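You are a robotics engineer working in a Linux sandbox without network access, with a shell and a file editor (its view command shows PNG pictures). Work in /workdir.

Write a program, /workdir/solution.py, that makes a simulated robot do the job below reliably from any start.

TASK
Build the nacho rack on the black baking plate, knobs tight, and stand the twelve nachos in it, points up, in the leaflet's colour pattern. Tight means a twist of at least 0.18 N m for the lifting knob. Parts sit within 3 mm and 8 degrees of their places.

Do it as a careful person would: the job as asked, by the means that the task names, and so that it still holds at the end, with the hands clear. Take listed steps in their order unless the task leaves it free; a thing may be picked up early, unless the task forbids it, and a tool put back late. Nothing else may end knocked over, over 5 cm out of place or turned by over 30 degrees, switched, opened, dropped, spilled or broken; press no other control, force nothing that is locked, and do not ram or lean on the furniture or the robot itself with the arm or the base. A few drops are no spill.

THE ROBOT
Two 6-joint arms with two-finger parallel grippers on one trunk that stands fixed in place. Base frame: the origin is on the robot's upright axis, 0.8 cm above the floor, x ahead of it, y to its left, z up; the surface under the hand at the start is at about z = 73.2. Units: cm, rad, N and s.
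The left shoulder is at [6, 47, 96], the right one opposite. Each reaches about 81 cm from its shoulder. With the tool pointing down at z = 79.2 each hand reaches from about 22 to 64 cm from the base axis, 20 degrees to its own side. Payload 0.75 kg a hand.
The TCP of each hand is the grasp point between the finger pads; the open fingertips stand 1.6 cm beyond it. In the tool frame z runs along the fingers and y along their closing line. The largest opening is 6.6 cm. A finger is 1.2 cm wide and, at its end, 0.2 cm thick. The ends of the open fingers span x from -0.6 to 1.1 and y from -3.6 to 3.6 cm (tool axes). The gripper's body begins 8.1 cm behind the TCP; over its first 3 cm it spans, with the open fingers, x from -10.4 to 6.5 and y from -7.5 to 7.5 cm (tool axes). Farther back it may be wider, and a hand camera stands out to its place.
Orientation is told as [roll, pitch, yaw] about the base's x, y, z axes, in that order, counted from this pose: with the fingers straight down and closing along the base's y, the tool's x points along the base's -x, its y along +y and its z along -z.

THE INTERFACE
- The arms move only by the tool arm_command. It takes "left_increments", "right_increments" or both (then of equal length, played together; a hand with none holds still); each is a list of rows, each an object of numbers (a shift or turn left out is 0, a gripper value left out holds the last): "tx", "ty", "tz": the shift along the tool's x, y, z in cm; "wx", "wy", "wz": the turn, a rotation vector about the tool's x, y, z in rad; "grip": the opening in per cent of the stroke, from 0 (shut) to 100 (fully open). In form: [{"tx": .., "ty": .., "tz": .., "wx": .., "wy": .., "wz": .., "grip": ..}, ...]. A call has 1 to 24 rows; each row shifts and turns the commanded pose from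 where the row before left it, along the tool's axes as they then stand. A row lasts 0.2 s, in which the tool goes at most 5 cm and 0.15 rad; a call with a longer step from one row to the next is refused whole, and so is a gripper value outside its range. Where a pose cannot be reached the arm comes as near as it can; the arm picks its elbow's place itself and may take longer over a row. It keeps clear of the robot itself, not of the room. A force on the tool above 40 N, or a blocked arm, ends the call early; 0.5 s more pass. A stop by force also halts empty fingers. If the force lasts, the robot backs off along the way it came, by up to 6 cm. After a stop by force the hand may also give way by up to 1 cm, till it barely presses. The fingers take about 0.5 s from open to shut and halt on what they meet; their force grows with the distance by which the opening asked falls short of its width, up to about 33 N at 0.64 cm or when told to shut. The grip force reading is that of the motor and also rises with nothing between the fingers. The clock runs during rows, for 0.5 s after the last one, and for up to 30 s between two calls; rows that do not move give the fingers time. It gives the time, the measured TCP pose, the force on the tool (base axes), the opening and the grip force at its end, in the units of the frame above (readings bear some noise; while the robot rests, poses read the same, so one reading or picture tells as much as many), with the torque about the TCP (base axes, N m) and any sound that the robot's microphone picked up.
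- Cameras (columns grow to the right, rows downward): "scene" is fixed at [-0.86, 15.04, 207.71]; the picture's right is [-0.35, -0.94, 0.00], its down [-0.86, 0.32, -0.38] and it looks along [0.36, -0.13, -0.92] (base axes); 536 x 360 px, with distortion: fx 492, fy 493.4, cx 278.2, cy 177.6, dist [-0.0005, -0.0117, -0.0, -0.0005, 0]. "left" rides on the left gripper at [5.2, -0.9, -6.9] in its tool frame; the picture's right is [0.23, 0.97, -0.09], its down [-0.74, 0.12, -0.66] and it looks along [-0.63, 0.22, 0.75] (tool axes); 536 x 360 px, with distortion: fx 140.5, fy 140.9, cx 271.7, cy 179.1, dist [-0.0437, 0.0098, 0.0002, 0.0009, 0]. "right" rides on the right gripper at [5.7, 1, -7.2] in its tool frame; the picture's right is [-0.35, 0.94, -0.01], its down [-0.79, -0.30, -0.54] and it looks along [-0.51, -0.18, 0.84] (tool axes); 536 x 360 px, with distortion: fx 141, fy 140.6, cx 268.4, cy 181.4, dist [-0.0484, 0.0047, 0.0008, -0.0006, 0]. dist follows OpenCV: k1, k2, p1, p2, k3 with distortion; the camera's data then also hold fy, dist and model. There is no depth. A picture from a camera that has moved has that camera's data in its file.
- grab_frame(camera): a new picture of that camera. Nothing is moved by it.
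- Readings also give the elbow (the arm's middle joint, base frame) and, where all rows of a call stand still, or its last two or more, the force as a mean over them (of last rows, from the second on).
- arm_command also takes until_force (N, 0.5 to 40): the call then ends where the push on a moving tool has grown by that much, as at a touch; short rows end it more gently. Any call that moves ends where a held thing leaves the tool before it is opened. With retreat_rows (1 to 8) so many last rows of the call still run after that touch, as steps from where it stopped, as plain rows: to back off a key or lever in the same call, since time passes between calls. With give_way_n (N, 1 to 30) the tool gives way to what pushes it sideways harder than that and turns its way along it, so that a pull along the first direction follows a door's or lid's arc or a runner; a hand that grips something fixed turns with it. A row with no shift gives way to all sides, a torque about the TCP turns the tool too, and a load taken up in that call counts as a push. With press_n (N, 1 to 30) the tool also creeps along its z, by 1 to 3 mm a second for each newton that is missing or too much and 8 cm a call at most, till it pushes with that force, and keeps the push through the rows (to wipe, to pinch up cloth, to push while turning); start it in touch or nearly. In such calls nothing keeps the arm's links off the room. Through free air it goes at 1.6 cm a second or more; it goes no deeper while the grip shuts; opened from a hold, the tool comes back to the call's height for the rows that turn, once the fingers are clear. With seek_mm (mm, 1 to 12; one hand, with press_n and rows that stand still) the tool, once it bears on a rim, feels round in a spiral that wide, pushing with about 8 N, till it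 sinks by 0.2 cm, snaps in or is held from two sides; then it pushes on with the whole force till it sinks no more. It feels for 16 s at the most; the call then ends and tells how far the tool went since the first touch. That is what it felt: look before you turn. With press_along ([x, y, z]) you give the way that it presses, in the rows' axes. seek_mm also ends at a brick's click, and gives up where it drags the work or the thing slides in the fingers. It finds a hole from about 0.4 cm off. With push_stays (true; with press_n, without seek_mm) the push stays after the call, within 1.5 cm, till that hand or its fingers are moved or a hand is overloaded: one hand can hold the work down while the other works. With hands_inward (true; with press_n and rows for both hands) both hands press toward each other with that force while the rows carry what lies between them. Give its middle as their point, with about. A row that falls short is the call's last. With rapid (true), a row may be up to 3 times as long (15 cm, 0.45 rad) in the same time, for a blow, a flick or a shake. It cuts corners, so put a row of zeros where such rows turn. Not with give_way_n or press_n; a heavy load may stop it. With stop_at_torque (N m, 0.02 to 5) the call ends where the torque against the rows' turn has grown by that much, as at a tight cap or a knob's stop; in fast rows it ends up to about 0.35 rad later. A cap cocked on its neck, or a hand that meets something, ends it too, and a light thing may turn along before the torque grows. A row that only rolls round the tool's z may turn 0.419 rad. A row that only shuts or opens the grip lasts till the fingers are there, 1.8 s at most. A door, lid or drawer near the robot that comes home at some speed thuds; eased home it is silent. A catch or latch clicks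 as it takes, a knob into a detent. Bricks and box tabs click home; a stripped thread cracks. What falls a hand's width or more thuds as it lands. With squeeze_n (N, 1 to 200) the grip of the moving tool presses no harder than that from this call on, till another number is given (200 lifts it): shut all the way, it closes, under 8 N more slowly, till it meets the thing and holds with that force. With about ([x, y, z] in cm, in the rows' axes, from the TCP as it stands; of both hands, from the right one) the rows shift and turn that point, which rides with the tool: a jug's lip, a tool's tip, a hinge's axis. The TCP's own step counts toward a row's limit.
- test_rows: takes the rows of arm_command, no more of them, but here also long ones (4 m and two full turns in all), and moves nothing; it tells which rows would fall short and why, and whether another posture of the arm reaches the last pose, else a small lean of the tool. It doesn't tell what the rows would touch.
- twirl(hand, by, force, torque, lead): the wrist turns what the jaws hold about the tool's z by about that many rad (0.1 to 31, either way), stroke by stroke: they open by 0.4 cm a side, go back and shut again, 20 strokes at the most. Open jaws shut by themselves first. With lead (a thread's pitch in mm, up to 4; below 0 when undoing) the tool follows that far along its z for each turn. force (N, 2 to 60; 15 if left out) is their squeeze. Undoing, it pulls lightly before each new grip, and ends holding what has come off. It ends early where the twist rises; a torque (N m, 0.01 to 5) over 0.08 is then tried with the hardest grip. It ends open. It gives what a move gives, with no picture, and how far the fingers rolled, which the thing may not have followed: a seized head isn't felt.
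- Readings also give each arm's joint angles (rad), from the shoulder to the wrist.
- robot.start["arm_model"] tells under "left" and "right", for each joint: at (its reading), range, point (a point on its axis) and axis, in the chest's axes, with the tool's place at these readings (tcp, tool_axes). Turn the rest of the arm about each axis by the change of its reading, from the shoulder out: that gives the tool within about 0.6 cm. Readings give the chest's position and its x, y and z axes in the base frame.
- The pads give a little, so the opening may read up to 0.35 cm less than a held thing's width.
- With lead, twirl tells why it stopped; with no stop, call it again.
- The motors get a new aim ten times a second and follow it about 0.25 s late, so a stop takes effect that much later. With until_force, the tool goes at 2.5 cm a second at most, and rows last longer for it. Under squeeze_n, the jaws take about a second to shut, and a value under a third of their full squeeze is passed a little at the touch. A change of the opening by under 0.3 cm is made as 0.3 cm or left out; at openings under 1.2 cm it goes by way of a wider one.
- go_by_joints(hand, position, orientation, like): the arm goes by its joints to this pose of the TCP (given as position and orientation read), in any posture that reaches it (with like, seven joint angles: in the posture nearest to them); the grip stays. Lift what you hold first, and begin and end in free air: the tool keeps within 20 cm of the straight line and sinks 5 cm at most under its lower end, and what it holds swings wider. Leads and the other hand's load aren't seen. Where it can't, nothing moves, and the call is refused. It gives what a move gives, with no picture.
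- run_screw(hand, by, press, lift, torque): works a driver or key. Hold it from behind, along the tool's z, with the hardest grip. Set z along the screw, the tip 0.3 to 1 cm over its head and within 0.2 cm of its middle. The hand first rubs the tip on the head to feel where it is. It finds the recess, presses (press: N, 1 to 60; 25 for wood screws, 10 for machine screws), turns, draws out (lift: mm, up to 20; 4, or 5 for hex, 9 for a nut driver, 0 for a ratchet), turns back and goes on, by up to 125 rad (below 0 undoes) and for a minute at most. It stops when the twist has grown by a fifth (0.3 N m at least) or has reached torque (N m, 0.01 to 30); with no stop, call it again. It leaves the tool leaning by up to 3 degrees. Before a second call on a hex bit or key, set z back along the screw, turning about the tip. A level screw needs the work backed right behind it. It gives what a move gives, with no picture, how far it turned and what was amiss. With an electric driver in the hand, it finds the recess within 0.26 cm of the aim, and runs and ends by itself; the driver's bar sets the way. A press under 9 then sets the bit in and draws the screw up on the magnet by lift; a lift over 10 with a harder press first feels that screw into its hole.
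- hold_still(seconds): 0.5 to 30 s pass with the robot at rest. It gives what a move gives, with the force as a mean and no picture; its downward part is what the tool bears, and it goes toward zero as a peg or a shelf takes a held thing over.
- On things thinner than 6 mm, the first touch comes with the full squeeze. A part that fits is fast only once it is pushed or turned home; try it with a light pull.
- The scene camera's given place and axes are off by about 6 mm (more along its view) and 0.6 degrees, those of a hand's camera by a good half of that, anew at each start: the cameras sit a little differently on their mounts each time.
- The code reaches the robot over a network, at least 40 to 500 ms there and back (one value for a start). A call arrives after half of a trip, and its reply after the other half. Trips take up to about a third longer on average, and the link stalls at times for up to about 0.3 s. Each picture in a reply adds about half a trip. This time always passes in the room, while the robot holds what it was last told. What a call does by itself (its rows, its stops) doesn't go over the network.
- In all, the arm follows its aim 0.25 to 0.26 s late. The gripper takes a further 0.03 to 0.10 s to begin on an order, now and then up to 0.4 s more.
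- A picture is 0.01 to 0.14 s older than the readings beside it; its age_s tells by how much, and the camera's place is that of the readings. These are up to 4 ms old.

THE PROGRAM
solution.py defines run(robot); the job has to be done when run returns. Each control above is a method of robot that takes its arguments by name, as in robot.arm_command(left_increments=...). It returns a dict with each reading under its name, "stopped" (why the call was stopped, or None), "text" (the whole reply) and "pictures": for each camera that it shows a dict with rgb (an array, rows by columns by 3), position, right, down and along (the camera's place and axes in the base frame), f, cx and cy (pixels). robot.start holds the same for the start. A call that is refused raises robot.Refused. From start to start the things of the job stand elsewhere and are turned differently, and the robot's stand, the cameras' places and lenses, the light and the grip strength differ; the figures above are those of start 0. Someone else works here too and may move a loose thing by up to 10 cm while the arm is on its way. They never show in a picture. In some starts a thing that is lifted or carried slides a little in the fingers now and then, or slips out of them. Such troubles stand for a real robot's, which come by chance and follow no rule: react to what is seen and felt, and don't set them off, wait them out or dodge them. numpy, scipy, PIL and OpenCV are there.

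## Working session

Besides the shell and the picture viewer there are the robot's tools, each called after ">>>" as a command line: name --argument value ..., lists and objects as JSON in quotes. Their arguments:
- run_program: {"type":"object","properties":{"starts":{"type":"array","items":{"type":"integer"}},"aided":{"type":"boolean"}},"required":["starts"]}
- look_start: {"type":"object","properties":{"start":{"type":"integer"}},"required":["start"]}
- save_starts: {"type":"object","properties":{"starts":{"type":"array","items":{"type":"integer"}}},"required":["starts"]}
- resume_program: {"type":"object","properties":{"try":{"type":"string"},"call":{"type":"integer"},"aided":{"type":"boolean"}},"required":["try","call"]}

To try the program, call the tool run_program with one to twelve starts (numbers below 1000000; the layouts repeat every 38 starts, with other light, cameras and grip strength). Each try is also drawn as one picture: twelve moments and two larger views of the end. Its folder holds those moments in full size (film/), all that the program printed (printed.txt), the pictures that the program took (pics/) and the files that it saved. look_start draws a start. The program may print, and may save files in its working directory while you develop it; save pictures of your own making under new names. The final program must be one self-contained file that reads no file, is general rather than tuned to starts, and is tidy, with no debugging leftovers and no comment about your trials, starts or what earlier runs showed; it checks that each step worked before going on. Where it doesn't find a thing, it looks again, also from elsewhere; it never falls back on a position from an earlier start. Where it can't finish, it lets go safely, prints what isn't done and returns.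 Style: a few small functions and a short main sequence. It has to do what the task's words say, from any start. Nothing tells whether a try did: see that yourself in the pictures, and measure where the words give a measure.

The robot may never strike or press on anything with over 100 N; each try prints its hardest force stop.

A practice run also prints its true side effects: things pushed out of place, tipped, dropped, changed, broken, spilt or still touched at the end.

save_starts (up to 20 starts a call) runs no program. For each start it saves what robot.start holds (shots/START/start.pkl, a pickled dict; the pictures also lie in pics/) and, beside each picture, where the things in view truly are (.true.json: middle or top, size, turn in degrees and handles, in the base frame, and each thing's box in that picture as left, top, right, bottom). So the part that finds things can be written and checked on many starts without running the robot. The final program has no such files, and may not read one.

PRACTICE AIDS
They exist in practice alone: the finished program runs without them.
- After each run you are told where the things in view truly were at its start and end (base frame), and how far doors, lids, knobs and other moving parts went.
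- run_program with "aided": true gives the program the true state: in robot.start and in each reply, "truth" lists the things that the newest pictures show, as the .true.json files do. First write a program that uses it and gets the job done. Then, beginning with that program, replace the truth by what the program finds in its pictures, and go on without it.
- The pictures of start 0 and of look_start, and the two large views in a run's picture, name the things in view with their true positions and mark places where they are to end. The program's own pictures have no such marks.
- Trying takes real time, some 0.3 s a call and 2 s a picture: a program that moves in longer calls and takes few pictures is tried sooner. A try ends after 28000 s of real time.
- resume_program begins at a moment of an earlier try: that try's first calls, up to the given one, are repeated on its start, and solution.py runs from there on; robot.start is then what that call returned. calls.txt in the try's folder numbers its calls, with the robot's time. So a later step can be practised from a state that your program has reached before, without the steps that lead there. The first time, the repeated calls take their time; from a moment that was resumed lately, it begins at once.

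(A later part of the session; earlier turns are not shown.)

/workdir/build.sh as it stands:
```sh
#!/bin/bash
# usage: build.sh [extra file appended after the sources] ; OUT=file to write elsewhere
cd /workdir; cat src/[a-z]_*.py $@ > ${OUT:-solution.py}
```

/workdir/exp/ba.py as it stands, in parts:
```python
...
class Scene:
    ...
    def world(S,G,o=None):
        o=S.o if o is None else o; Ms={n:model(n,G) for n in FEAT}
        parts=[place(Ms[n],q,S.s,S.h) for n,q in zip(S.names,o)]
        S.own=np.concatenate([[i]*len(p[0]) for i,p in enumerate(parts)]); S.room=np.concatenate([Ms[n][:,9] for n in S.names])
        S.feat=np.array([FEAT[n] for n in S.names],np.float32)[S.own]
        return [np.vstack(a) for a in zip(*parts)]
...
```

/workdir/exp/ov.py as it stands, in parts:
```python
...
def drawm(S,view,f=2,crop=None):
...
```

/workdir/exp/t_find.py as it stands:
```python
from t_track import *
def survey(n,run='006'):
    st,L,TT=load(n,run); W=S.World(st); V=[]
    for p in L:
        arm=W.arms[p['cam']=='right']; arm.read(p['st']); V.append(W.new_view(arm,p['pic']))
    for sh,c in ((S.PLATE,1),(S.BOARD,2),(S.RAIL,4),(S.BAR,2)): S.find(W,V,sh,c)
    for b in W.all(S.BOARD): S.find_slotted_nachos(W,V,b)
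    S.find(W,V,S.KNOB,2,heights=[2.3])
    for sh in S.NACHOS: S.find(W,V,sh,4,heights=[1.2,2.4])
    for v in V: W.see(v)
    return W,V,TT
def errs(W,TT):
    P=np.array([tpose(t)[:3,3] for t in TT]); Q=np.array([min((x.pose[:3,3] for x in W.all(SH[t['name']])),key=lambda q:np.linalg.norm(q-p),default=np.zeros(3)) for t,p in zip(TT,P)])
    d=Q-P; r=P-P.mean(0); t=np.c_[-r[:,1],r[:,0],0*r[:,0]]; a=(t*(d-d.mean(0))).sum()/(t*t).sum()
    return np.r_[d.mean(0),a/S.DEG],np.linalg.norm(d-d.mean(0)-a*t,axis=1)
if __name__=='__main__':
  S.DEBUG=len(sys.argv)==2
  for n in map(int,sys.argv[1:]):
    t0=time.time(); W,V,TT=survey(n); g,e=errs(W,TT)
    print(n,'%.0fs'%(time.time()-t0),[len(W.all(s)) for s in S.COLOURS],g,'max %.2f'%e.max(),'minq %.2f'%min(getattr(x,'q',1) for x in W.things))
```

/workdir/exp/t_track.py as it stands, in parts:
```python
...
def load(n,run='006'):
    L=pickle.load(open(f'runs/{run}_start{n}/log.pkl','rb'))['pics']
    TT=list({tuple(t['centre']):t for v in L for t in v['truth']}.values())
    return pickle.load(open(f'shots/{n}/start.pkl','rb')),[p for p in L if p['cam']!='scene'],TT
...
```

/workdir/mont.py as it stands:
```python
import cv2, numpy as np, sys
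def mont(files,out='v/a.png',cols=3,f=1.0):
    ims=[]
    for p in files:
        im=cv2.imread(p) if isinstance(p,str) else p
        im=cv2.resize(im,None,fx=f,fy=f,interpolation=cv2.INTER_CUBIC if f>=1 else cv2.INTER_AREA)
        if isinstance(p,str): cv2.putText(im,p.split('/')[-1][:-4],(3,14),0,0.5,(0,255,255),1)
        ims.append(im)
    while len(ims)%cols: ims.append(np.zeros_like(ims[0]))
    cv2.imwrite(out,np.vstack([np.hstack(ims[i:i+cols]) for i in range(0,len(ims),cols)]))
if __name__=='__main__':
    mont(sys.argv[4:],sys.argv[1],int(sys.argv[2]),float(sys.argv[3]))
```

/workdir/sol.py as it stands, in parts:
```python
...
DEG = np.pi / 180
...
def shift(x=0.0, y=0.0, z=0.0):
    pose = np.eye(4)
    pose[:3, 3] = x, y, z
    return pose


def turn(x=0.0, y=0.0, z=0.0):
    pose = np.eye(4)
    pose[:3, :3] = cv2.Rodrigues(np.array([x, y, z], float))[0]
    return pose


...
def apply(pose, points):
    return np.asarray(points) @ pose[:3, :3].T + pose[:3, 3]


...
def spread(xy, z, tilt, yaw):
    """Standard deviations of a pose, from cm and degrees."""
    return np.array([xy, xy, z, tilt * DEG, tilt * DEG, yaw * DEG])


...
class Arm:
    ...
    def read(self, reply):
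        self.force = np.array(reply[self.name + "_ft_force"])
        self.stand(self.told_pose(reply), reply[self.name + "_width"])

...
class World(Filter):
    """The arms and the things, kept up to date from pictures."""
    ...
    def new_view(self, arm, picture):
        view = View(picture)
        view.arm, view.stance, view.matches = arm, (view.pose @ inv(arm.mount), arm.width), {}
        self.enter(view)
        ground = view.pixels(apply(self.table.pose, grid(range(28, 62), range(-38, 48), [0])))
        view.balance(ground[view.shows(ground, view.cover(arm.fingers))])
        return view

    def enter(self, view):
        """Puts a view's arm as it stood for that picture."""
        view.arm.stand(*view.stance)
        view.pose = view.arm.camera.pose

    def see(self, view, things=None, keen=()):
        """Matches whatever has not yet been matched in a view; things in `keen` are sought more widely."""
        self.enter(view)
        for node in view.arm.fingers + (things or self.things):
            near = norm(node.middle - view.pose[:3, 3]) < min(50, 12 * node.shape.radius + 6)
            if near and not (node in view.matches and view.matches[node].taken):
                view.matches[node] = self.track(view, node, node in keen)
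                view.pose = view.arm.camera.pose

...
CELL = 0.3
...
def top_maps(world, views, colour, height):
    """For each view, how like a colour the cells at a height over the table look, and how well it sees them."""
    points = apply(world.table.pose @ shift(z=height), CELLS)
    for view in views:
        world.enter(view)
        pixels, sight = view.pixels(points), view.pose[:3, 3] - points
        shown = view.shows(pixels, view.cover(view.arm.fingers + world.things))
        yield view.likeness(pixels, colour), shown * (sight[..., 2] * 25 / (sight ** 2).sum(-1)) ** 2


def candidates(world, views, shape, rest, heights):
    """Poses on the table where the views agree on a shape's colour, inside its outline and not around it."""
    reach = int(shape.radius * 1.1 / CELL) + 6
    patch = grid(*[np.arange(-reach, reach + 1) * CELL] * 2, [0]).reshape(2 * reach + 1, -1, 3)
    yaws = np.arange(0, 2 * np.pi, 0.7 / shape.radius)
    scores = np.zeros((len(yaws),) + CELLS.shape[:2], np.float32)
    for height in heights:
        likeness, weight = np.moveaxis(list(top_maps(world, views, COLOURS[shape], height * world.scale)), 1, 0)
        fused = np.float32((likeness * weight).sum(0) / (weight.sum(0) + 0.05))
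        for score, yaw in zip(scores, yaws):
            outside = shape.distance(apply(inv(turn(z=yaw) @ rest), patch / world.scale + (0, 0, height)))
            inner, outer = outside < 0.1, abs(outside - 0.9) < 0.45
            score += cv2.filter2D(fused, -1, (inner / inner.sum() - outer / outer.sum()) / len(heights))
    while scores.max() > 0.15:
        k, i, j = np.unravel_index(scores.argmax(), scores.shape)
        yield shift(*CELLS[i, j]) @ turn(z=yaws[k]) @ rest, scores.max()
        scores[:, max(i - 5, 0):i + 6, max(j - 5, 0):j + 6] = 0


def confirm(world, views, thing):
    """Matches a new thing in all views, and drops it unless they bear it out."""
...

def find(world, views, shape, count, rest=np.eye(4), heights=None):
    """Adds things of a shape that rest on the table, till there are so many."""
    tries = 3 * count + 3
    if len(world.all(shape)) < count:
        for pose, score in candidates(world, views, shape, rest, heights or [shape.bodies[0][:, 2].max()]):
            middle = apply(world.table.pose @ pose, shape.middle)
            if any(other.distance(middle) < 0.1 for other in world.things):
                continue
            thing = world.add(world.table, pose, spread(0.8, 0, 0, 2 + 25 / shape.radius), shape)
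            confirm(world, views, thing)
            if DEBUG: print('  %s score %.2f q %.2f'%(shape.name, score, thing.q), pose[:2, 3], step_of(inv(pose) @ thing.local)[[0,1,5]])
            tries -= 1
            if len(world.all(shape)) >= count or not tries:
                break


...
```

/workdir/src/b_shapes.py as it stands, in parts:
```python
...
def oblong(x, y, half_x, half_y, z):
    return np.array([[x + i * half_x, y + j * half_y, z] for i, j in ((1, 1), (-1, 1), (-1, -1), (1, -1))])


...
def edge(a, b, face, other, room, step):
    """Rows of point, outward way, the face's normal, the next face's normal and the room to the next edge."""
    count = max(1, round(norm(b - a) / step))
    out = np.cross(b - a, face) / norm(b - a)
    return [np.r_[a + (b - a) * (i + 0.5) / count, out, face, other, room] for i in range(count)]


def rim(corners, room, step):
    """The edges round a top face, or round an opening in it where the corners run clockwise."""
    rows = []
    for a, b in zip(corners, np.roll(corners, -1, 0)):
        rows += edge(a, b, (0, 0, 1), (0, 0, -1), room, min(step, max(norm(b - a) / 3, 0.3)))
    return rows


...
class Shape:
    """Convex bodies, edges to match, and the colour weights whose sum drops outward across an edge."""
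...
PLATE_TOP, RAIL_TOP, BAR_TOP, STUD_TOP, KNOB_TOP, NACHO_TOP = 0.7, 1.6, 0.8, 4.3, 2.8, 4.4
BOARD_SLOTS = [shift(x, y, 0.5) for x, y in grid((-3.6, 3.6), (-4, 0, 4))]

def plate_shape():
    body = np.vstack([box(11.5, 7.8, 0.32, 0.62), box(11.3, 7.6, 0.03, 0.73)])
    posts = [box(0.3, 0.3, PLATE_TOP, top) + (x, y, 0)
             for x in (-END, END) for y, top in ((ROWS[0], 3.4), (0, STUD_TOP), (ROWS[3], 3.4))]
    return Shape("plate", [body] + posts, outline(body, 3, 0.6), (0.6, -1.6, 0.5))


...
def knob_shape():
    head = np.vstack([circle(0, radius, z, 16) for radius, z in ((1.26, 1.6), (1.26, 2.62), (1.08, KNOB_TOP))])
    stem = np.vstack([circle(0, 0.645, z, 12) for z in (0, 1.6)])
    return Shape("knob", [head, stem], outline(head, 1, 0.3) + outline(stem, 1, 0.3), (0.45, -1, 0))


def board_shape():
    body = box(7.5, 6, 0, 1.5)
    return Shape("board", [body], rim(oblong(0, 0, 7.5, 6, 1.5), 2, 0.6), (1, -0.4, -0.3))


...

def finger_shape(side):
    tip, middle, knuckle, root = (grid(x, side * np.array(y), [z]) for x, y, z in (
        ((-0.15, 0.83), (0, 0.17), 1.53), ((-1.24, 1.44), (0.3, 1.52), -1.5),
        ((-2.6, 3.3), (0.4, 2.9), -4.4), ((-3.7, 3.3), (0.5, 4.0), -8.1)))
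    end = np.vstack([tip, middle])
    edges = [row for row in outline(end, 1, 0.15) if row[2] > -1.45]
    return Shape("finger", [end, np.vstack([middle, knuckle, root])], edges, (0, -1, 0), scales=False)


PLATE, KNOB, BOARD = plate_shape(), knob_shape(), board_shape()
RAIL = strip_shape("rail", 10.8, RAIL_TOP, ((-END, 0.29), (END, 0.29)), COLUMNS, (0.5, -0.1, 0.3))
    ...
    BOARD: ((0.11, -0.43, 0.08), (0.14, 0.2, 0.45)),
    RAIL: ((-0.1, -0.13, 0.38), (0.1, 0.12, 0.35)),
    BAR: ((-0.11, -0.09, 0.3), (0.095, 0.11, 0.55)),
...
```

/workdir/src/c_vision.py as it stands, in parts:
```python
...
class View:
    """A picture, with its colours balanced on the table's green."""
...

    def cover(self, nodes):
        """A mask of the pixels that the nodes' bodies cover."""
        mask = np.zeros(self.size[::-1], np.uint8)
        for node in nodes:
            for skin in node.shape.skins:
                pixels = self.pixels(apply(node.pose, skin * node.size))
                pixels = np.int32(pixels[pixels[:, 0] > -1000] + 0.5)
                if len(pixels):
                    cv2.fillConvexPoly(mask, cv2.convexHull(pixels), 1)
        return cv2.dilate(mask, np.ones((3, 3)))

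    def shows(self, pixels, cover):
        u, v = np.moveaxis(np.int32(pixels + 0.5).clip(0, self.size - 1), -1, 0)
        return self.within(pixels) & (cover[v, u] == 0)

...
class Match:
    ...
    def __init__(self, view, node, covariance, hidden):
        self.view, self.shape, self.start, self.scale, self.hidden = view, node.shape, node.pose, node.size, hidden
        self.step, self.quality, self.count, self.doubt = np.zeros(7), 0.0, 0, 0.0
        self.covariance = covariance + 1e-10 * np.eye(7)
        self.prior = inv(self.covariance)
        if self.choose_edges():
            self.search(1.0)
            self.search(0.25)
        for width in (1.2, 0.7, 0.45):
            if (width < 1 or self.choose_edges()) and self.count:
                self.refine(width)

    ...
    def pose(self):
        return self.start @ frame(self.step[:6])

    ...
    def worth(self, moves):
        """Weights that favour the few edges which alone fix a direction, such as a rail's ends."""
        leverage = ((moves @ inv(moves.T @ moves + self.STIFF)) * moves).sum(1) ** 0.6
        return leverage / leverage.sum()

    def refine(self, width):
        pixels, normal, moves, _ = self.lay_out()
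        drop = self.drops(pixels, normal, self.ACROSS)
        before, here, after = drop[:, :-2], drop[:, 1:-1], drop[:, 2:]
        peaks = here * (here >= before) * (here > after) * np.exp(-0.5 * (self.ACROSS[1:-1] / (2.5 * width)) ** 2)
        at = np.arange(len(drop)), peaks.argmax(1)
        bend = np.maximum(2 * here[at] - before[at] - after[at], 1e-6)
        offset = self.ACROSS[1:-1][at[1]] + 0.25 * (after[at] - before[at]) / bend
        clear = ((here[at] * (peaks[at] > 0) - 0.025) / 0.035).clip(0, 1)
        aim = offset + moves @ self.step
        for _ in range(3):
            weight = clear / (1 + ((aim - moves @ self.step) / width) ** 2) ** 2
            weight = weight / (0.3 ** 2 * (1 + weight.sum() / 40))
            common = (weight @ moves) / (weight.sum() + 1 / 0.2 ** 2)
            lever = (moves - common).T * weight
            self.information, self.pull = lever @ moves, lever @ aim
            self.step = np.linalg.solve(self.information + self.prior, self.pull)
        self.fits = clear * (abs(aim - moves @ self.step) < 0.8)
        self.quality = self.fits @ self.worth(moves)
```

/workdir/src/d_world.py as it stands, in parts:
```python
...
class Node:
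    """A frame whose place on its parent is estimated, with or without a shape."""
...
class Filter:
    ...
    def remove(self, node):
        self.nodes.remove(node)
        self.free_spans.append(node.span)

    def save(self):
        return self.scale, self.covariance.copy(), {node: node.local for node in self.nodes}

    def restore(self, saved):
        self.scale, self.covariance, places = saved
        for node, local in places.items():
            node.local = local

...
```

```bash
cd /workdir && for n in 10 14 21 22 27; do python exp/t_find.py $n | grep -v "slot \[\|plate\|board\|  bar" | cut -c1-60 | awk '/nacho/{c++; if(c>4)next} {print}'; done; python mont.py v/a.png 3 1.0 runs/006_start10/pics/0{13,15,18}_left.png runs/006_start10/pics/0{23,28,30}_right.png
```

```text
  rail score 0.61 q 0.93 [63.6  1.7] [ 0.11  0.05 -0.03]
  rail score 0.60 q 0.99 [ 36.3 -17.2] [0.04 0.06 0.01]
  rail score 0.60 q 0.99 [42.6 -8.8] [ 0.27  0.12 -0.  ]
  rail score 0.56 q 0.98 [36.3 13.1] [0.23 0.09 0.02]
  knob score 0.70 q 0.00 [ 57.  -33.1] [0. 0. 0.]
  knob score 0.58 q 0.95 [34.5 41. ] [-0.03 -0.01 -0.04]
  red nacho score 0.31 q 0.28 [ 56.7 -32.2] [0. 0. 0.]
  red nacho score 0.31 q 0.31 [ 56.7 -34. ] [0. 0. 0.]
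  red nacho score 0.19 q 0.32 [ 58.5 -33.4] [-0. -0.  0.]
10 7s [1, 2, 4, 2, 1, 3, 4, 4] [ 0.31  0.35 -0.01  0.6 ] max
  rail score 0.60 q 0.98 [38.4 -5.8] [-0.25  0.01  0.  ]
  rail score 0.59 q 0.97 [ 27.9 -15.4] [ 0.25 -0.08 -0.01]
  rail score 0.50 q 0.90 [41.4 24.5] [ 0.15 -0.11  0.01]
  rail score 0.45 q 0.89 [30.9 12.8] [ 0.27 -0.08  0.01]
  knob score 0.79 q 0.88 [47.1 20.6] [ 0.05 -0.01 -0.13]
  knob score 0.78 q 0.00 [ 34.8 -26.8] [0. 0. 0.]
14 7s [1, 2, 4, 2, 1, 4, 3, 4] [ 0.42  0.59  0.01 -0.77] max
  rail score 0.62 q 0.99 [24.3  8.3] [-0.14 -0.01  0.01]
  rail score 0.59 q 0.99 [ 25.8 -18.1] [-0.02  0.06  0.01]
  rail score 0.53 q 0.34 [55.8  5.6] [-0.  0.  0.]
  rail score 0.51 q 0.99 [ 20.4 -15.7] [-0.12  0.04  0.01]
  rail score 0.51 q 0.34 [55.8  7.4] [ 0. -0.  0.]
  rail score 0.50 q 0.28 [56.1 -0.4] [-0.  0.  0.]
  rail score 0.50 q 0.30 [55.8 -2.2] [ 0. -0. -0.]
  rail score 0.49 q 0.30 [56.1  1.4] [-0.  0.  0.]
  rail score 0.48 q 0.28 [55.8 -4. ] [ 0.  0. -0.]
  rail score 0.48 q 0.33 [55.8  3.8] [0. 0. 0.]
  rail score 0.47 q 0.27 [55.8  9.2] [ 0. -0.  0.]
  rail score 0.47 q 0.30 [55.8 -5.8] [ 0.  0. -0.]
  rail score 0.45 q 0.32 [55.8 -7.6] [ 0. -0. -0.]
  rail score 0.44 q 0.22 [55.8 11. ] [-0. -0.  0.]
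  rail score 0.43 q 0.31 [55.8 -9.4] [ 0. -0. -0.]
  knob score 0.82 q 0.00 [ 52.2 -28.6] [0. 0. 0.]
  knob score 0.71 q 0.91 [41.4 35.9] [ 0.09 -0.09 -0.04]
21 11s [1, 2, 3, 2, 1, 4, 3, 4] [ 0.66  2.69 -0.02  1.42] ma
  rail score 0.75 q 0.97 [39.9 -2.5] [ 0.15 -0.05 -0.  ]
  rail score 0.75 q 0.99 [45.6 34.1] [ 0.06 -0.02  0.01]
  rail score 0.75 q 0.98 [33.9 21.2] [-0.22  0.09 -0.01]
  rail score 0.75 q 0.99 [28.8 -5.8] [-0.25 -0.01 -0.01]
  knob score 0.74 q 0.94 [43.5 16.1] [-0.05 -0.18 -0.02]
  knob score 0.69 q 0.89 [ 45.3 -28.9] [-0.05  0.09 -0.04]
  yellow nacho score 0.16 q 0.60 [ 45.  -19.9] [0. 0. 0.]
22 7s [1, 2, 4, 2, 2, 4, 4, 3] [-0.02 -0.33 -0.04 -0.23] max
  rail score 0.62 q 0.98 [ 31.2 -13.3] [ 0.14  0.07 -0.01]
  rail score 0.58 q 0.99 [ 23.1 -15.4] [ 0.27 -0.11 -0.  ]
  rail score 0.58 q 0.99 [32.4 13.1] [ 0.08 -0.15  0.02]
  rail score 0.58 q 0.99 [27.3 14. ] [ 0.26 -0.09  0.01]
  knob score 0.67 q 0.90 [40.8 29.3] [-0.08 -0.12 -0.04]
  knob score 0.65 q 0.88 [ 35.7 -19. ] [ 0.04 -0.12 -0.06]
  yellow nacho score 0.32 q 0.27 [36.3 57.8] [ 0.  0. -0.]
27 7s [1, 2, 4, 2, 2, 4, 4, 3] [ 0.04 -0.07 -0.05 -0.24] max[ WARN:0@0.009] global loadsave.cpp:275 findDecoder imread_('runs/006_start10/pics/013_left.png'): can't open/read file: check file path/integrity
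Traceback (most recent call last):
  File "/workdir/mont.py", line 12, in <module>
    mont(sys.argv[4:],sys.argv[1],int(sys.argv[2]),float(sys.argv[3]))
    ~~~~^^^^^^^^^^^^^^^^^^^^^^^^^^^^^^^^^^^^^^^^^^^^^^^^^^^^^^^^^^^^^^
  File "/workdir/mont.py", line 6, in mont
    im=cv2.resize(im,None,fx=f,fy=f,interpolation=cv2.INTER_CUBIC if f>=1 else cv2.INTER_AREA)
cv2.error: OpenCV(4.12.0) /io/opencv/modules/imgproc/src/resize.cpp:4208: error: (-215:Assertion failed) !ssize.empty() in function 'resize'
```

View /workdir/v/a.png

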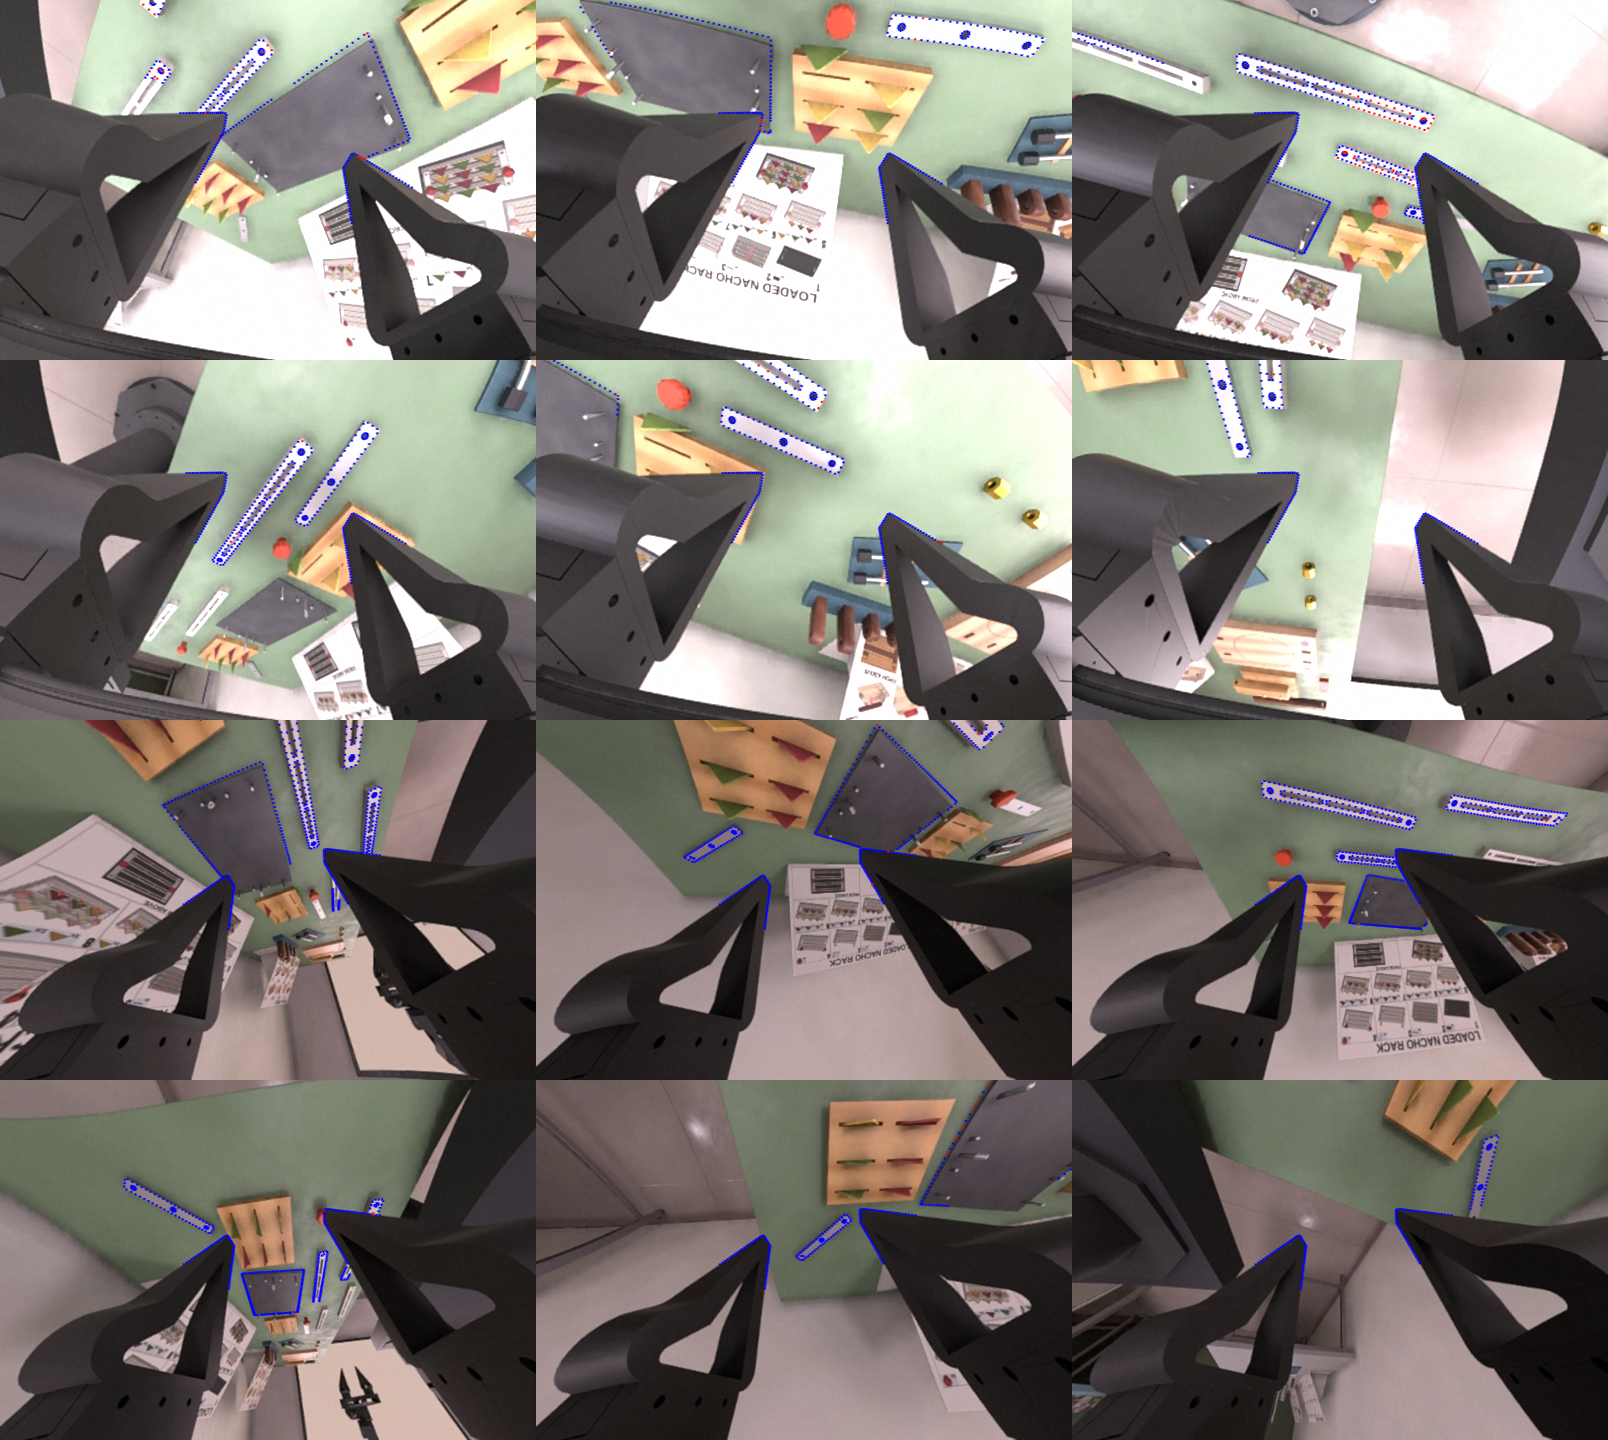

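```bash
cd /workdir && python - <<'E'
s=open('/workdir/src/c_vision.py').read()
a=s.index("        for _ in range(3):\n            weight")
s=s[:a]+'''        for _ in range(3):
            weight = clear / (1 + ((aim - moves @ self.step - self.bloom) / width) ** 2) ** 2
            weight = weight / (0.3 ** 2 * (1 + weight.sum() / 40))
            common = weight / (weight.sum() + 1 / 0.25 ** 2)
            lever = (moves - common @ moves).T * weight
            self.information, self.pull = lever @ moves, lever @ aim
            self.step = np.linalg.solve(self.information + self.prior, self.pull)
            self.bloom = np.clip(common @ (aim - moves @ self.step), -0.5, 0.7)
        self.fits = clear * (abs(aim - moves @ self.step - self.bloom) < 0.8)
        self.quality = self.fits @ self.worth(moves)


'''
s=s.replace("self.step, self.quality, self.count, self.doubt = np.zeros(7), 0.0, 0, 0.0","self.step, self.bloom, self.quality, self.count, self.doubt = np.zeros(7), 0.0, 0.0, 0, 0.0")
s=s.replace('''    def cover(self, nodes):
        """A mask of the pixels that the nodes' bodies cover."""''','''    def cover(self, nodes, above=0):
        """A mask of the pixels that the nodes' bodies cover, as far as they are above a height."""''')
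s=s.replace('''                pixels = self.pixels(apply(node.pose, skin * node.size))
''','''                points = apply(node.pose, skin * node.size)
                pixels = self.pixels(points[points[:, 2] > above])
''')
open('/workdir/src/c_vision.py','w').write(s)
s=open('/workdir/src/f_scene.py').read()
s=s.replace("min(50, 12 * node.shape.radius + 6)","min(50, 17 * node.shape.radius)")
open('/workdir/src/f_scene.py','w').write(s)
s=open('/workdir/src/g_find.py').read()
s=s.replace("view.cover(view.arm.fingers + world.things))","view.cover(view.arm.fingers + world.things, points[0, 0, 2] - 0.2))")
open('/workdir/src/g_find.py','w').write(s)
E
sed -i 's/heights=\[1.2,2.4\]/heights=[1.9,2.8]/' exp/t_find.py
OUT=sol.py ./build.sh; for n in 22 27; do python exp/t_find.py $n | grep "slot \[0\.[0 ]. 0\.[0 ]\|nacho"|head; done
cat > /tmp/t.py <<'E'
import sys; sys.path[:0]=['/workdir','/workdir/exp']
from t_find import *
import cv2
W,V,TT=survey(25); pickle.dump([(v.picture,(W.enter(v),v.pose)[1]) for v in V]+[W.table.pose],open('/tmp/v25.pkl','wb'))
mont([cv2.resize(np.ascontiguousarray(V[k].picture['rgb'][...,::-1]),None,fx=1.5,fy=1.5) for k in (0,1,2,6,7,8)],'v/a.png',2)
E
python /tmp/t.py
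```

```text
  slot [0.   0.   0.85]
  slot [0.   0.   0.04]
  slot [0.   0.   0.97]
  slot [0.   0.   0.93]
  yellow nacho score 0.61 q 0.68 [ 45.  -19.9] [-0.    0.   -0.03]
  slot [0.   0.01 0.82]
  slot [0.   0.01 0.8 ]
  slot [0.01 0.   0.01]
  slot [0.   0.   0.87]
  yellow nacho score 0.62 q 0.20 [46.8 30.2] [-0.  0.  0.]
  yellow nacho score 0.44 q 0.27 [36.6 57.8] [-0.  0. -0.]
  yellow nacho score 0.38 q 0.16 [ 50.4 -19.3] [0. 0. 0.]
  yellow nacho score 0.35 q 0.14 [56.7 26.6] [-0.  0. -0.]
  yellow nacho score 0.34 q 0.10 [ 53.7 -27.4] [ 0.  0. -0.]
  yellow nacho score 0.25 q 0.49 [ 54.  -25.6] [-0.  0.  0.]
```

View /workdir/v/a.png

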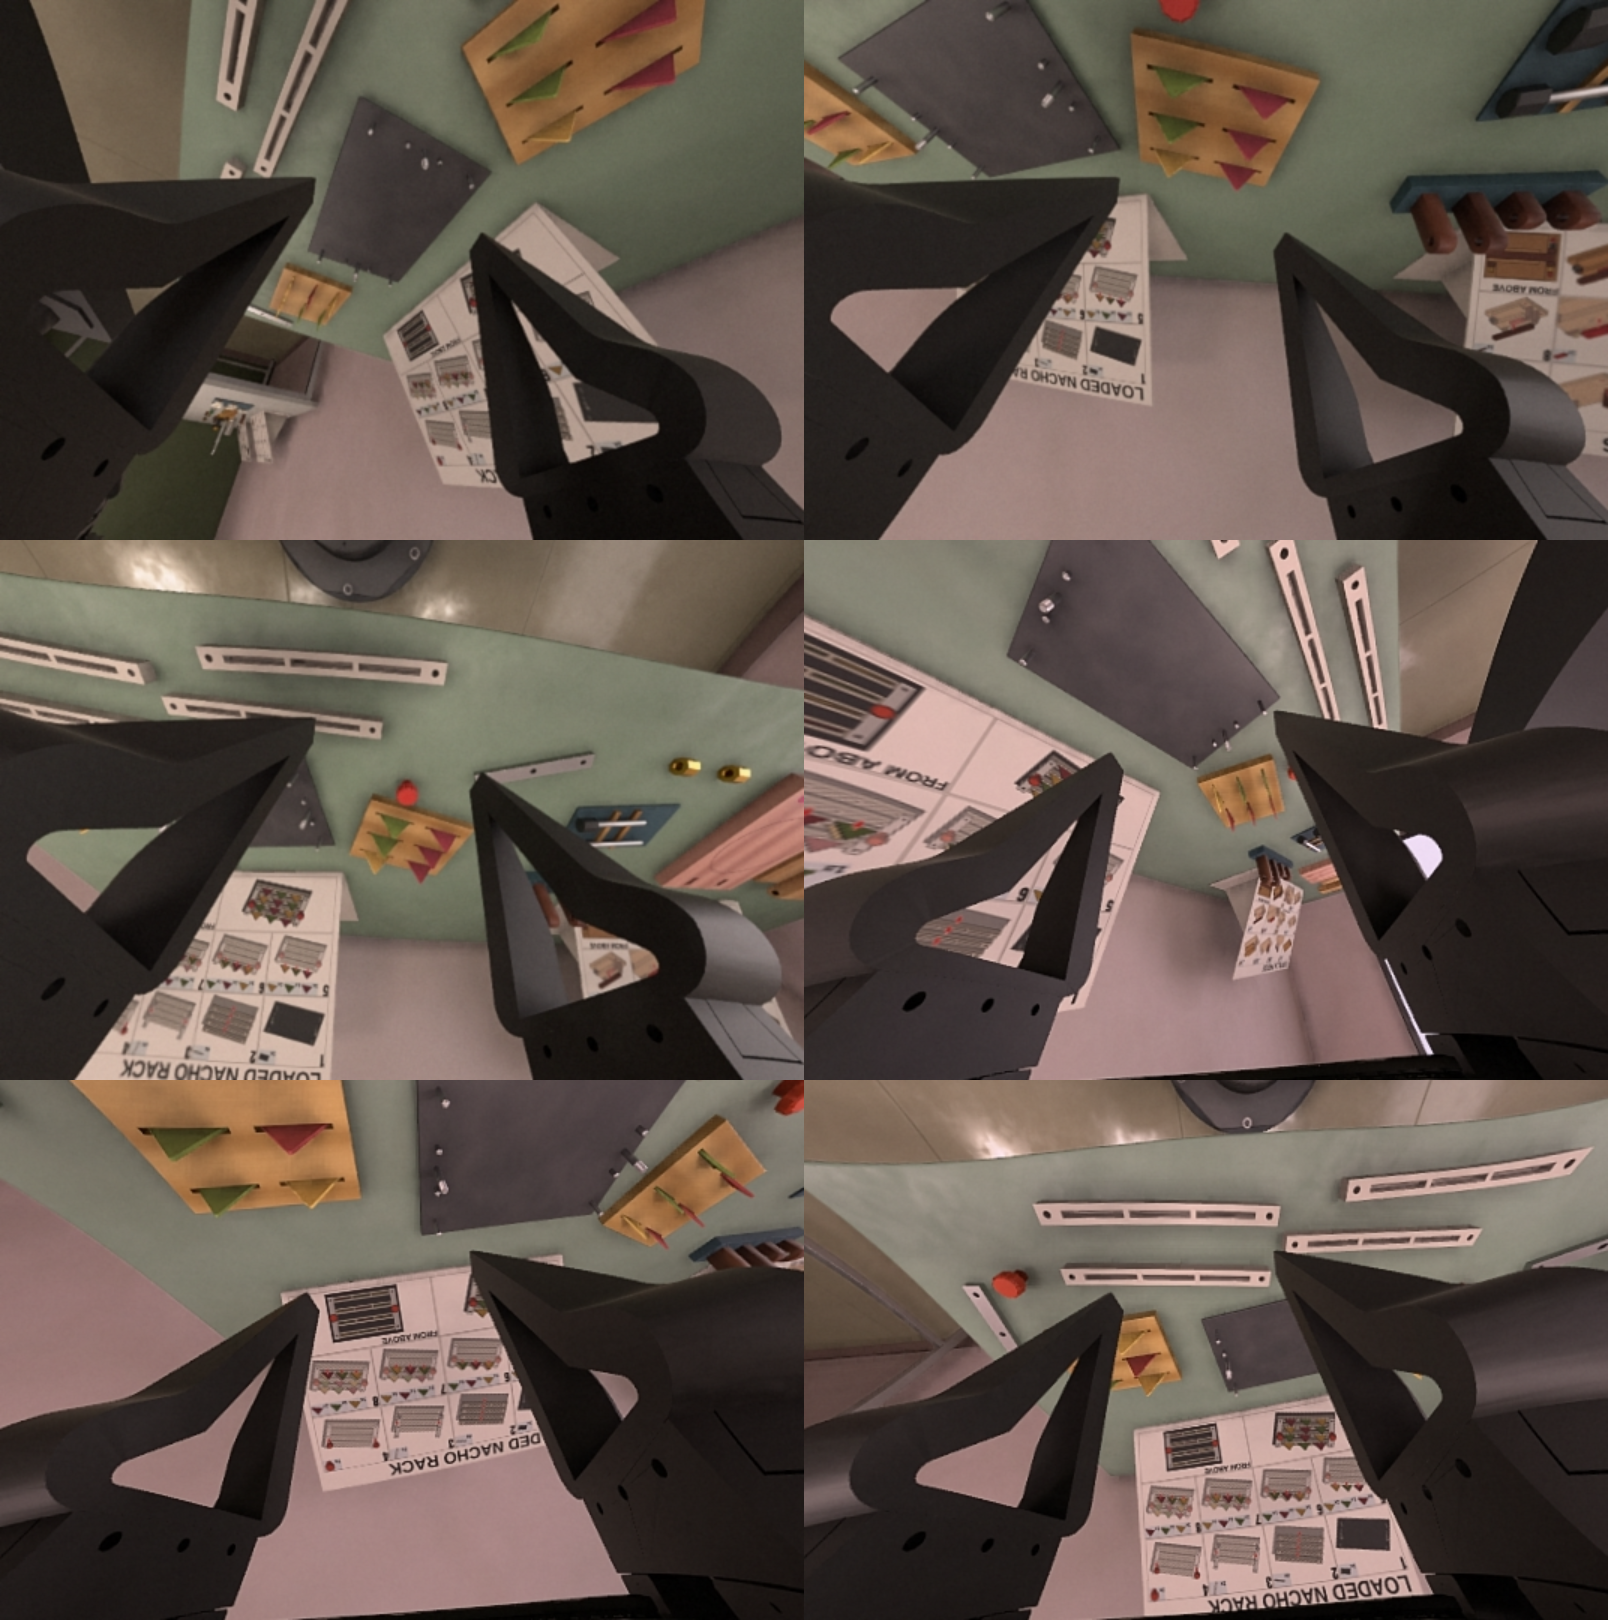

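```bash
cd /workdir && cat > /tmp/t.py <<'E'
import sys; sys.path[:0]=['/workdir','/workdir/exp']
from t_find import *
from scipy.optimize import least_squares
D=pickle.load(open('/tmp/v25.pkl','rb')); tab=D[-1]; V=[]
for p,T in D[:-1]: v=S.View(p); v.pose=T; V.append(v)
O=[(0,'BL',538,203),(0,'BR',384,334),(0,'KL',619,259),(0,'TR',443,484),(1,'BL',343,194),(1,'KL',383,260),(1,'TL',347,405),(2,'BL',343,332),(7,'BR',280,212),(7,'BL',562,174),(7,'TR',322,411),(8,'BR',329,349),(6,'BL',355,252)]
def res(x):
    T=tab@S.shift(*x[:2])@S.turn(z=x[2]); w,d,h,k,z0=x[3:]
    C=dict(BL=(0,w,z0),BR=(0,-w,z0),TL=(d,w,h),TR=(d,-w,h),KL=(k,w,0))
    return np.concatenate([V[i].pixels(S.apply(T,C[c]))-(np.array([u,v])+.5)/1.5+.5 for i,c,u,v in O])
r=least_squares(res,[60,0,0,19,14,24,20,0]); print(r.x,r.fun)
E
python /tmp/t.py; cat > /tmp/t.py <<'E'
import sys; sys.path[:0]=['/workdir','/workdir/exp']
from t_find import *
import cv2
ims=[]
for n,c in ((27,(46.8,30.2)),(22,(45,-19.9)),(0,(48.9,-24.4))):
  W,V,TT=survey(n); c=[*c,W.table.pose[2,3]+2]
  for v in V:
    W.enter(v); u=v.pixels(np.array(c))
    if v.shows(u,v.cover(v.arm.fingers)) and np.linalg.norm(v.pose[:3,3]-c)<40: ims.append(drawm(S,v,5,(c,(64,64))))
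mont(ims,'v/a.png',5)
E
python /tmp/t.py
```

```text
[ 66.92 -13.63   0.11  22.63  16.08  28.65  21.15   0.39] [-1.3  -0.33 -1.02  0.36 -0.01 -0.14 -0.57 -0.62  0.43  0.37  0.67 -0.23  0.85  0.58 -0.04  0.17  0.32  0.08 -0.86  0.44  0.16  0.14  0.29  0.09 -0.06  0.25]
```

View /workdir/v/a.png

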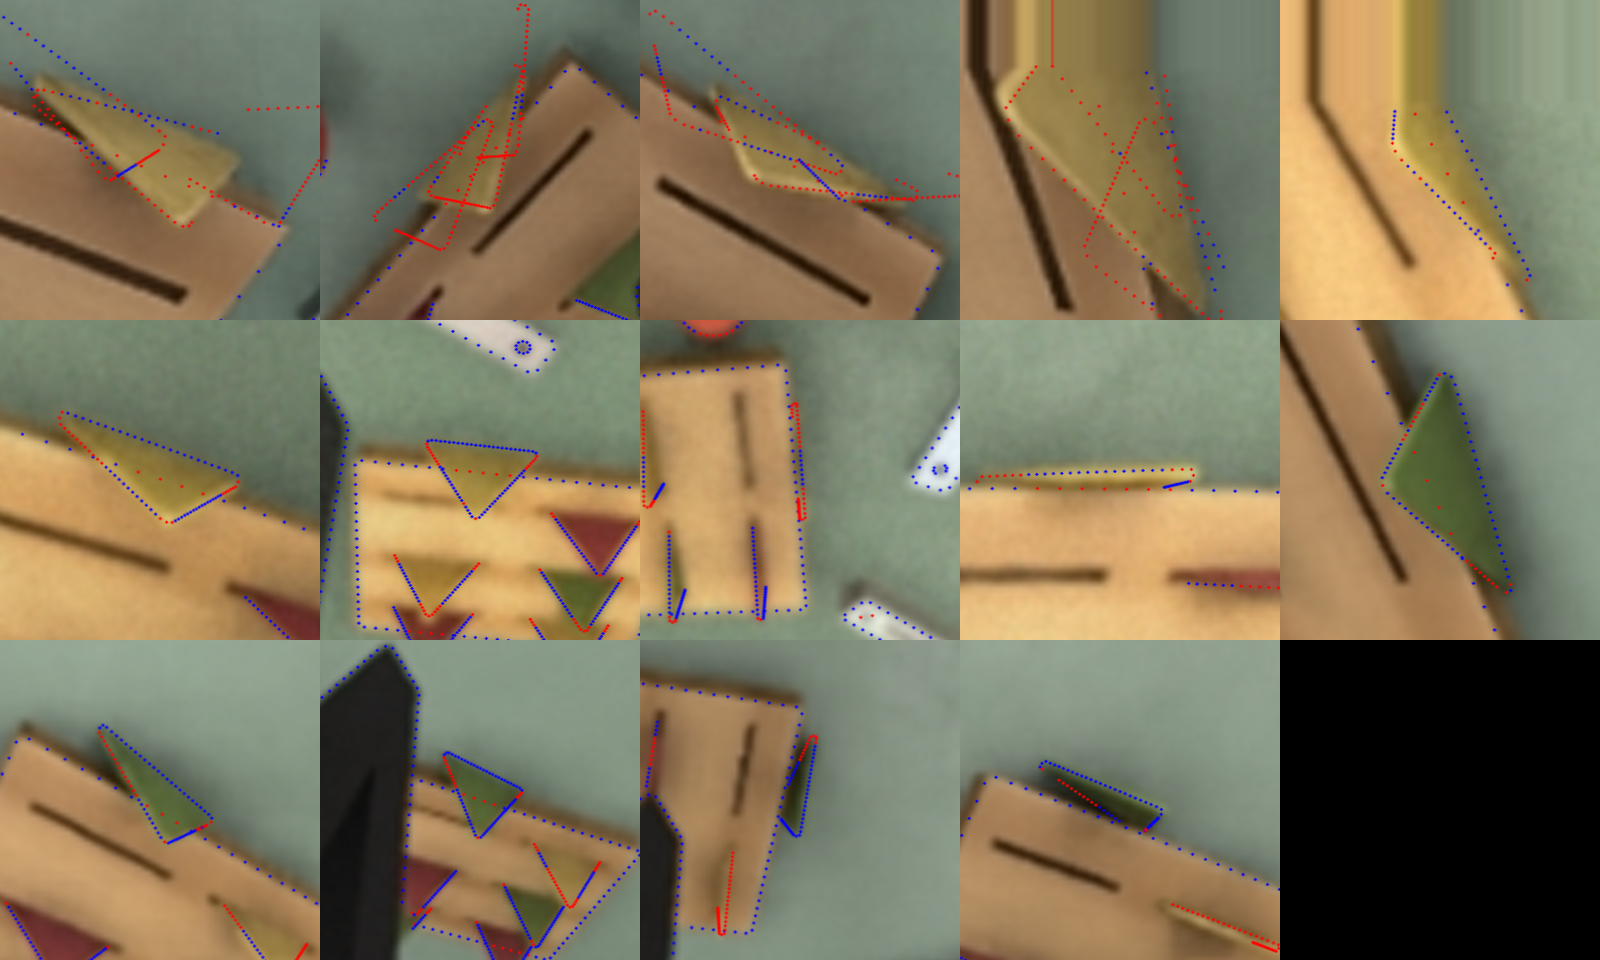

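```bash
cd /workdir && python - <<'E'
s=open('/workdir/src/b_shapes.py').read()
s=s.replace('''def rim(corners, room, step):
    """The edges round a top face,''','''def rim(corners, room, step, up=(0, 0, 1)):
    """The edges round an upper face,''').replace("edge(a, b, (0, 0, 1), (0, 0, -1), room","edge(a, b, up, np.negative(up), room")
s=s.replace('''def finger_shape''','''def leaflet_shape():
    page = apply(PAGE, oblong(15.5, 0, 15.5, 21.6, 0))
    body = np.vstack([page, oblong(10.1, 0, 10.1, 21.6, 0)])
    return Shape("leaflet", [body], rim(page, 1, 1.2, PAGE[:3, 2]), (0.7, -0.2, 0.5))


def finger_shape''')
s=s.replace("BOARD_SLOTS =","PAGE = shift(z=0.35) @ turn(y=-60 * DEG)\nBOARD_SLOTS =")
s=s.replace("PLATE, KNOB, BOARD = plate_shape(), knob_shape(), board_shape()","PLATE, KNOB, BOARD, LEAFLET = plate_shape(), knob_shape(), board_shape(), leaflet_shape()")
s=s.replace("    RAIL: ((","    LEAFLET: ((-0.1, -0.13, 0.25), (0.09, 0.11, 0.8)),\n    RAIL: ((")
open('/workdir/src/b_shapes.py','w').write(s)
s=open('/workdir/src/g_find.py').read()
s=s.replace("reach = int(shape.radius * 1.1 / CELL) + 6","reach = int(norm(apply(rest, shape.corners)[:, :2], axis=1).max() * 1.1 / CELL) + 6")
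s=s.replace("yaws = np.arange(0, 2 * np.pi, 0.7 / shape.radius)","yaws = np.arange(-sweep, sweep + 0.01, 40 / shape.radius) * DEG")
s=s.replace("def candidates(world, views, shape, rest, heights):","def candidates(world, views, shape, rest, heights, sweep):")
s=s.replace("rest=np.eye(4), heights=None):","rest=np.eye(4), heights=None, sweep=90, lean=0):").replace(".max()]):",".max()], sweep):")
s=s.replace("spread(0.8, 0, 0, 2 + 25 / shape.radius)","(0.8, 0.8, 0, lean * DEG, 0, (2 + 25 / shape.radius) * DEG)")
s=s.replace("[[0,1,5]]","[[0,1,3,5]]")
open('/workdir/src/g_find.py','w').write(s)
E
sed -i 's/heights=\[1.9,2.8\]/heights=[1.9,2.8],lean=12/; s/    for sh,c in .*/    S.find(W,V,S.PLATE,1); S.find(W,V,S.BOARD,2); S.find(W,V,S.LEAFLET,1,heights=[0.4],sweep=35); S.find(W,V,S.RAIL,4); S.find(W,V,S.BAR,2)/; s/,.minq/,[round(x.q,2) for x in W.all(S.LEAFLET)],[round(np.degrees(np.arccos(x.pose[2,2]))) for x in W.all(*S.NACHOS) if x.parent is W.table]&/' exp/t_find.py
OUT=sol.py ./build.sh; (python exp/t_find.py 0 4 10 14 17 21 & python exp/t_find.py 22 25 27 29 32 35; wait)
```

```text
22 9s [1, 2, 1, 4, 2, 2, 4, 4, 4] [-0.1  -0.45 -0.05 -0.3 ] max 0.07 [np.float64(0.93)] [3] minq 0.66
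25 9s [1, 2, 1, 4, 2, 1, 4, 4, 4] [0.04 0.18 0.24 0.14] max 0.16 [np.float64(0.95)] [] minq 0.93
27 12s [1, 2, 0, 4, 2, 2, 4, 4, 4] [ 0.01 -0.08 -0.03 -0.19] max 0.07 [] [0] minq 0.65
29 9s [1, 2, 0, 4, 2, 1, 4, 4, 4] [-0.04 -0.07 -0.06 -0.07] max 0.29 [] [2] minq 0.84
32 12s [1, 2, 1, 3, 2, 2, 4, 4, 4] [-2.11 -0.88  0.01 -0.35] max 32.16 [np.float64(0.66)] [] minq 0.66
35 9s [1, 2, 0, 4, 2, 2, 4, 4, 4] [-0.16 -0.16 -0.02 -0.04] max 0.10 [] [] minq 0.87
0 10s [1, 2, 0, 4, 2, 2, 4, 4, 4] [-0.23  0.02  0.25  0.05] max 0.11 [] [0] minq 0.73
4 9s [1, 2, 1, 4, 2, 2, 4, 4, 4] [0.08 0.07 0.17 0.08] max 0.11 [np.float64(0.71)] [] minq 0.71
10 8s [1, 2, 0, 4, 2, 2, 4, 4, 4] [-0.1  -0.22 -0.02 -0.13] max 0.09 [] [0] minq 0.82
14 10s [1, 2, 0, 4, 2, 2, 4, 4, 4] [-0.41  0.21 -0.05  0.22] max 0.11 [] [1] minq 0.79
17 13s [1, 2, 1, 4, 2, 2, 4, 4, 4] [-0.09 -0.03  0.09  0.01] max 0.11 [np.float64(0.96)] [0] minq 0.70
21 14s [1, 2, 1, 3, 2, 2, 4, 4, 4] [ 0.49 -0.09  0.03 -0.35] max 5.32 [np.float64(0.86)] [0] minq 0.78
```

```bash
cd /workdir && cat > /tmp/t.py <<'E'
import sys; sys.path[:0]=['/workdir','/workdir/exp']
from t_find import *
class N(S.Node):
    pass
k=[1.0]
S.LEAFLET.scales=False
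S.Node.size=property(lambda s: k[0] if s.shape is S.LEAFLET else s.world.scale if s.shape.scales else 1.0)
for n in map(int,sys.argv[1:]):
    st,L,TT=load(n); W=S.World(st); V=[]
    for p in L:
        arm=W.arms[p['cam']=='right']; arm.read(p['st']); V.append(W.new_view(arm,p['pic']))
    S.find(W,V,S.PLATE,1); S.find(W,V,S.BOARD,2); out=[]
    for k[0] in (.9,.95,1,1.03,1.048,1.065,1.1):
        pose,sc=next(S.candidates(W,V,S.LEAFLET,np.eye(4),[.4],35)); sv=W.save()
        x=W.add(W.table,pose,(1,1.5,0,0,0,.05),S.LEAFLET)
        if S.confirm(W,V,x): W.restore(sv); W.remove(x)
        out.append(x.q)
    print(n,'%.3f'%W.scale,np.array(out),pose[:2,3],sc)
E
(python /tmp/t.py 0 4 10 14 17 21 & python /tmp/t.py 22 25 27 29 32 35; wait)
```

```text
22 0.934 [0.82 0.89 0.41 0.29 0.26 0.29 0.28] [71.1 12.5] 0.34266514
25 1.051 [0.79 0.83 0.79 0.97 0.97 0.94 0.62] [ 66.6 -13.6] 0.38734835
27 1.078 [0.68 0.79 0.98 0.81 0.59 0.57 0.46] [64.2 -0.7] 0.33795673
29 0.946 [0.   0.   0.03 0.   0.   0.   0.  ] [ 14.1 -44.8] 0.37797937
32 1.031 [0.6  0.75 0.51 0.66 0.82 0.78 0.52] [ 58.2 -11.8] 0.3583298
35 0.997 [0. 0. 0. 0. 0. 0. 0.] [ 12.6 -15.4] 0.4219561
0 0.932 [0. 0. 0. 0. 0. 0. 0.] [14.7 57.5] 0.4995055
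4 1.075 [0.   0.03 0.   0.   0.   0.   0.  ] [ 15.3 -43.3] 0.3232264
10 0.924 [0. 0. 0. 0. 0. 0. 0.] [14.1 37.4] 0.46793094
14 1.084 [0. 0. 0. 0. 0. 0. 0.] [14.1 55.7] 0.36680245
17 0.981 [0.75 0.7  0.92 0.62 0.59 0.57 0.52] [ 59.7 -19.3] 0.36050177
21 0.981 [0.89 0.94 0.79 0.75 0.73 0.66 0.64] [55.5 -4. ] 0.3594512
```

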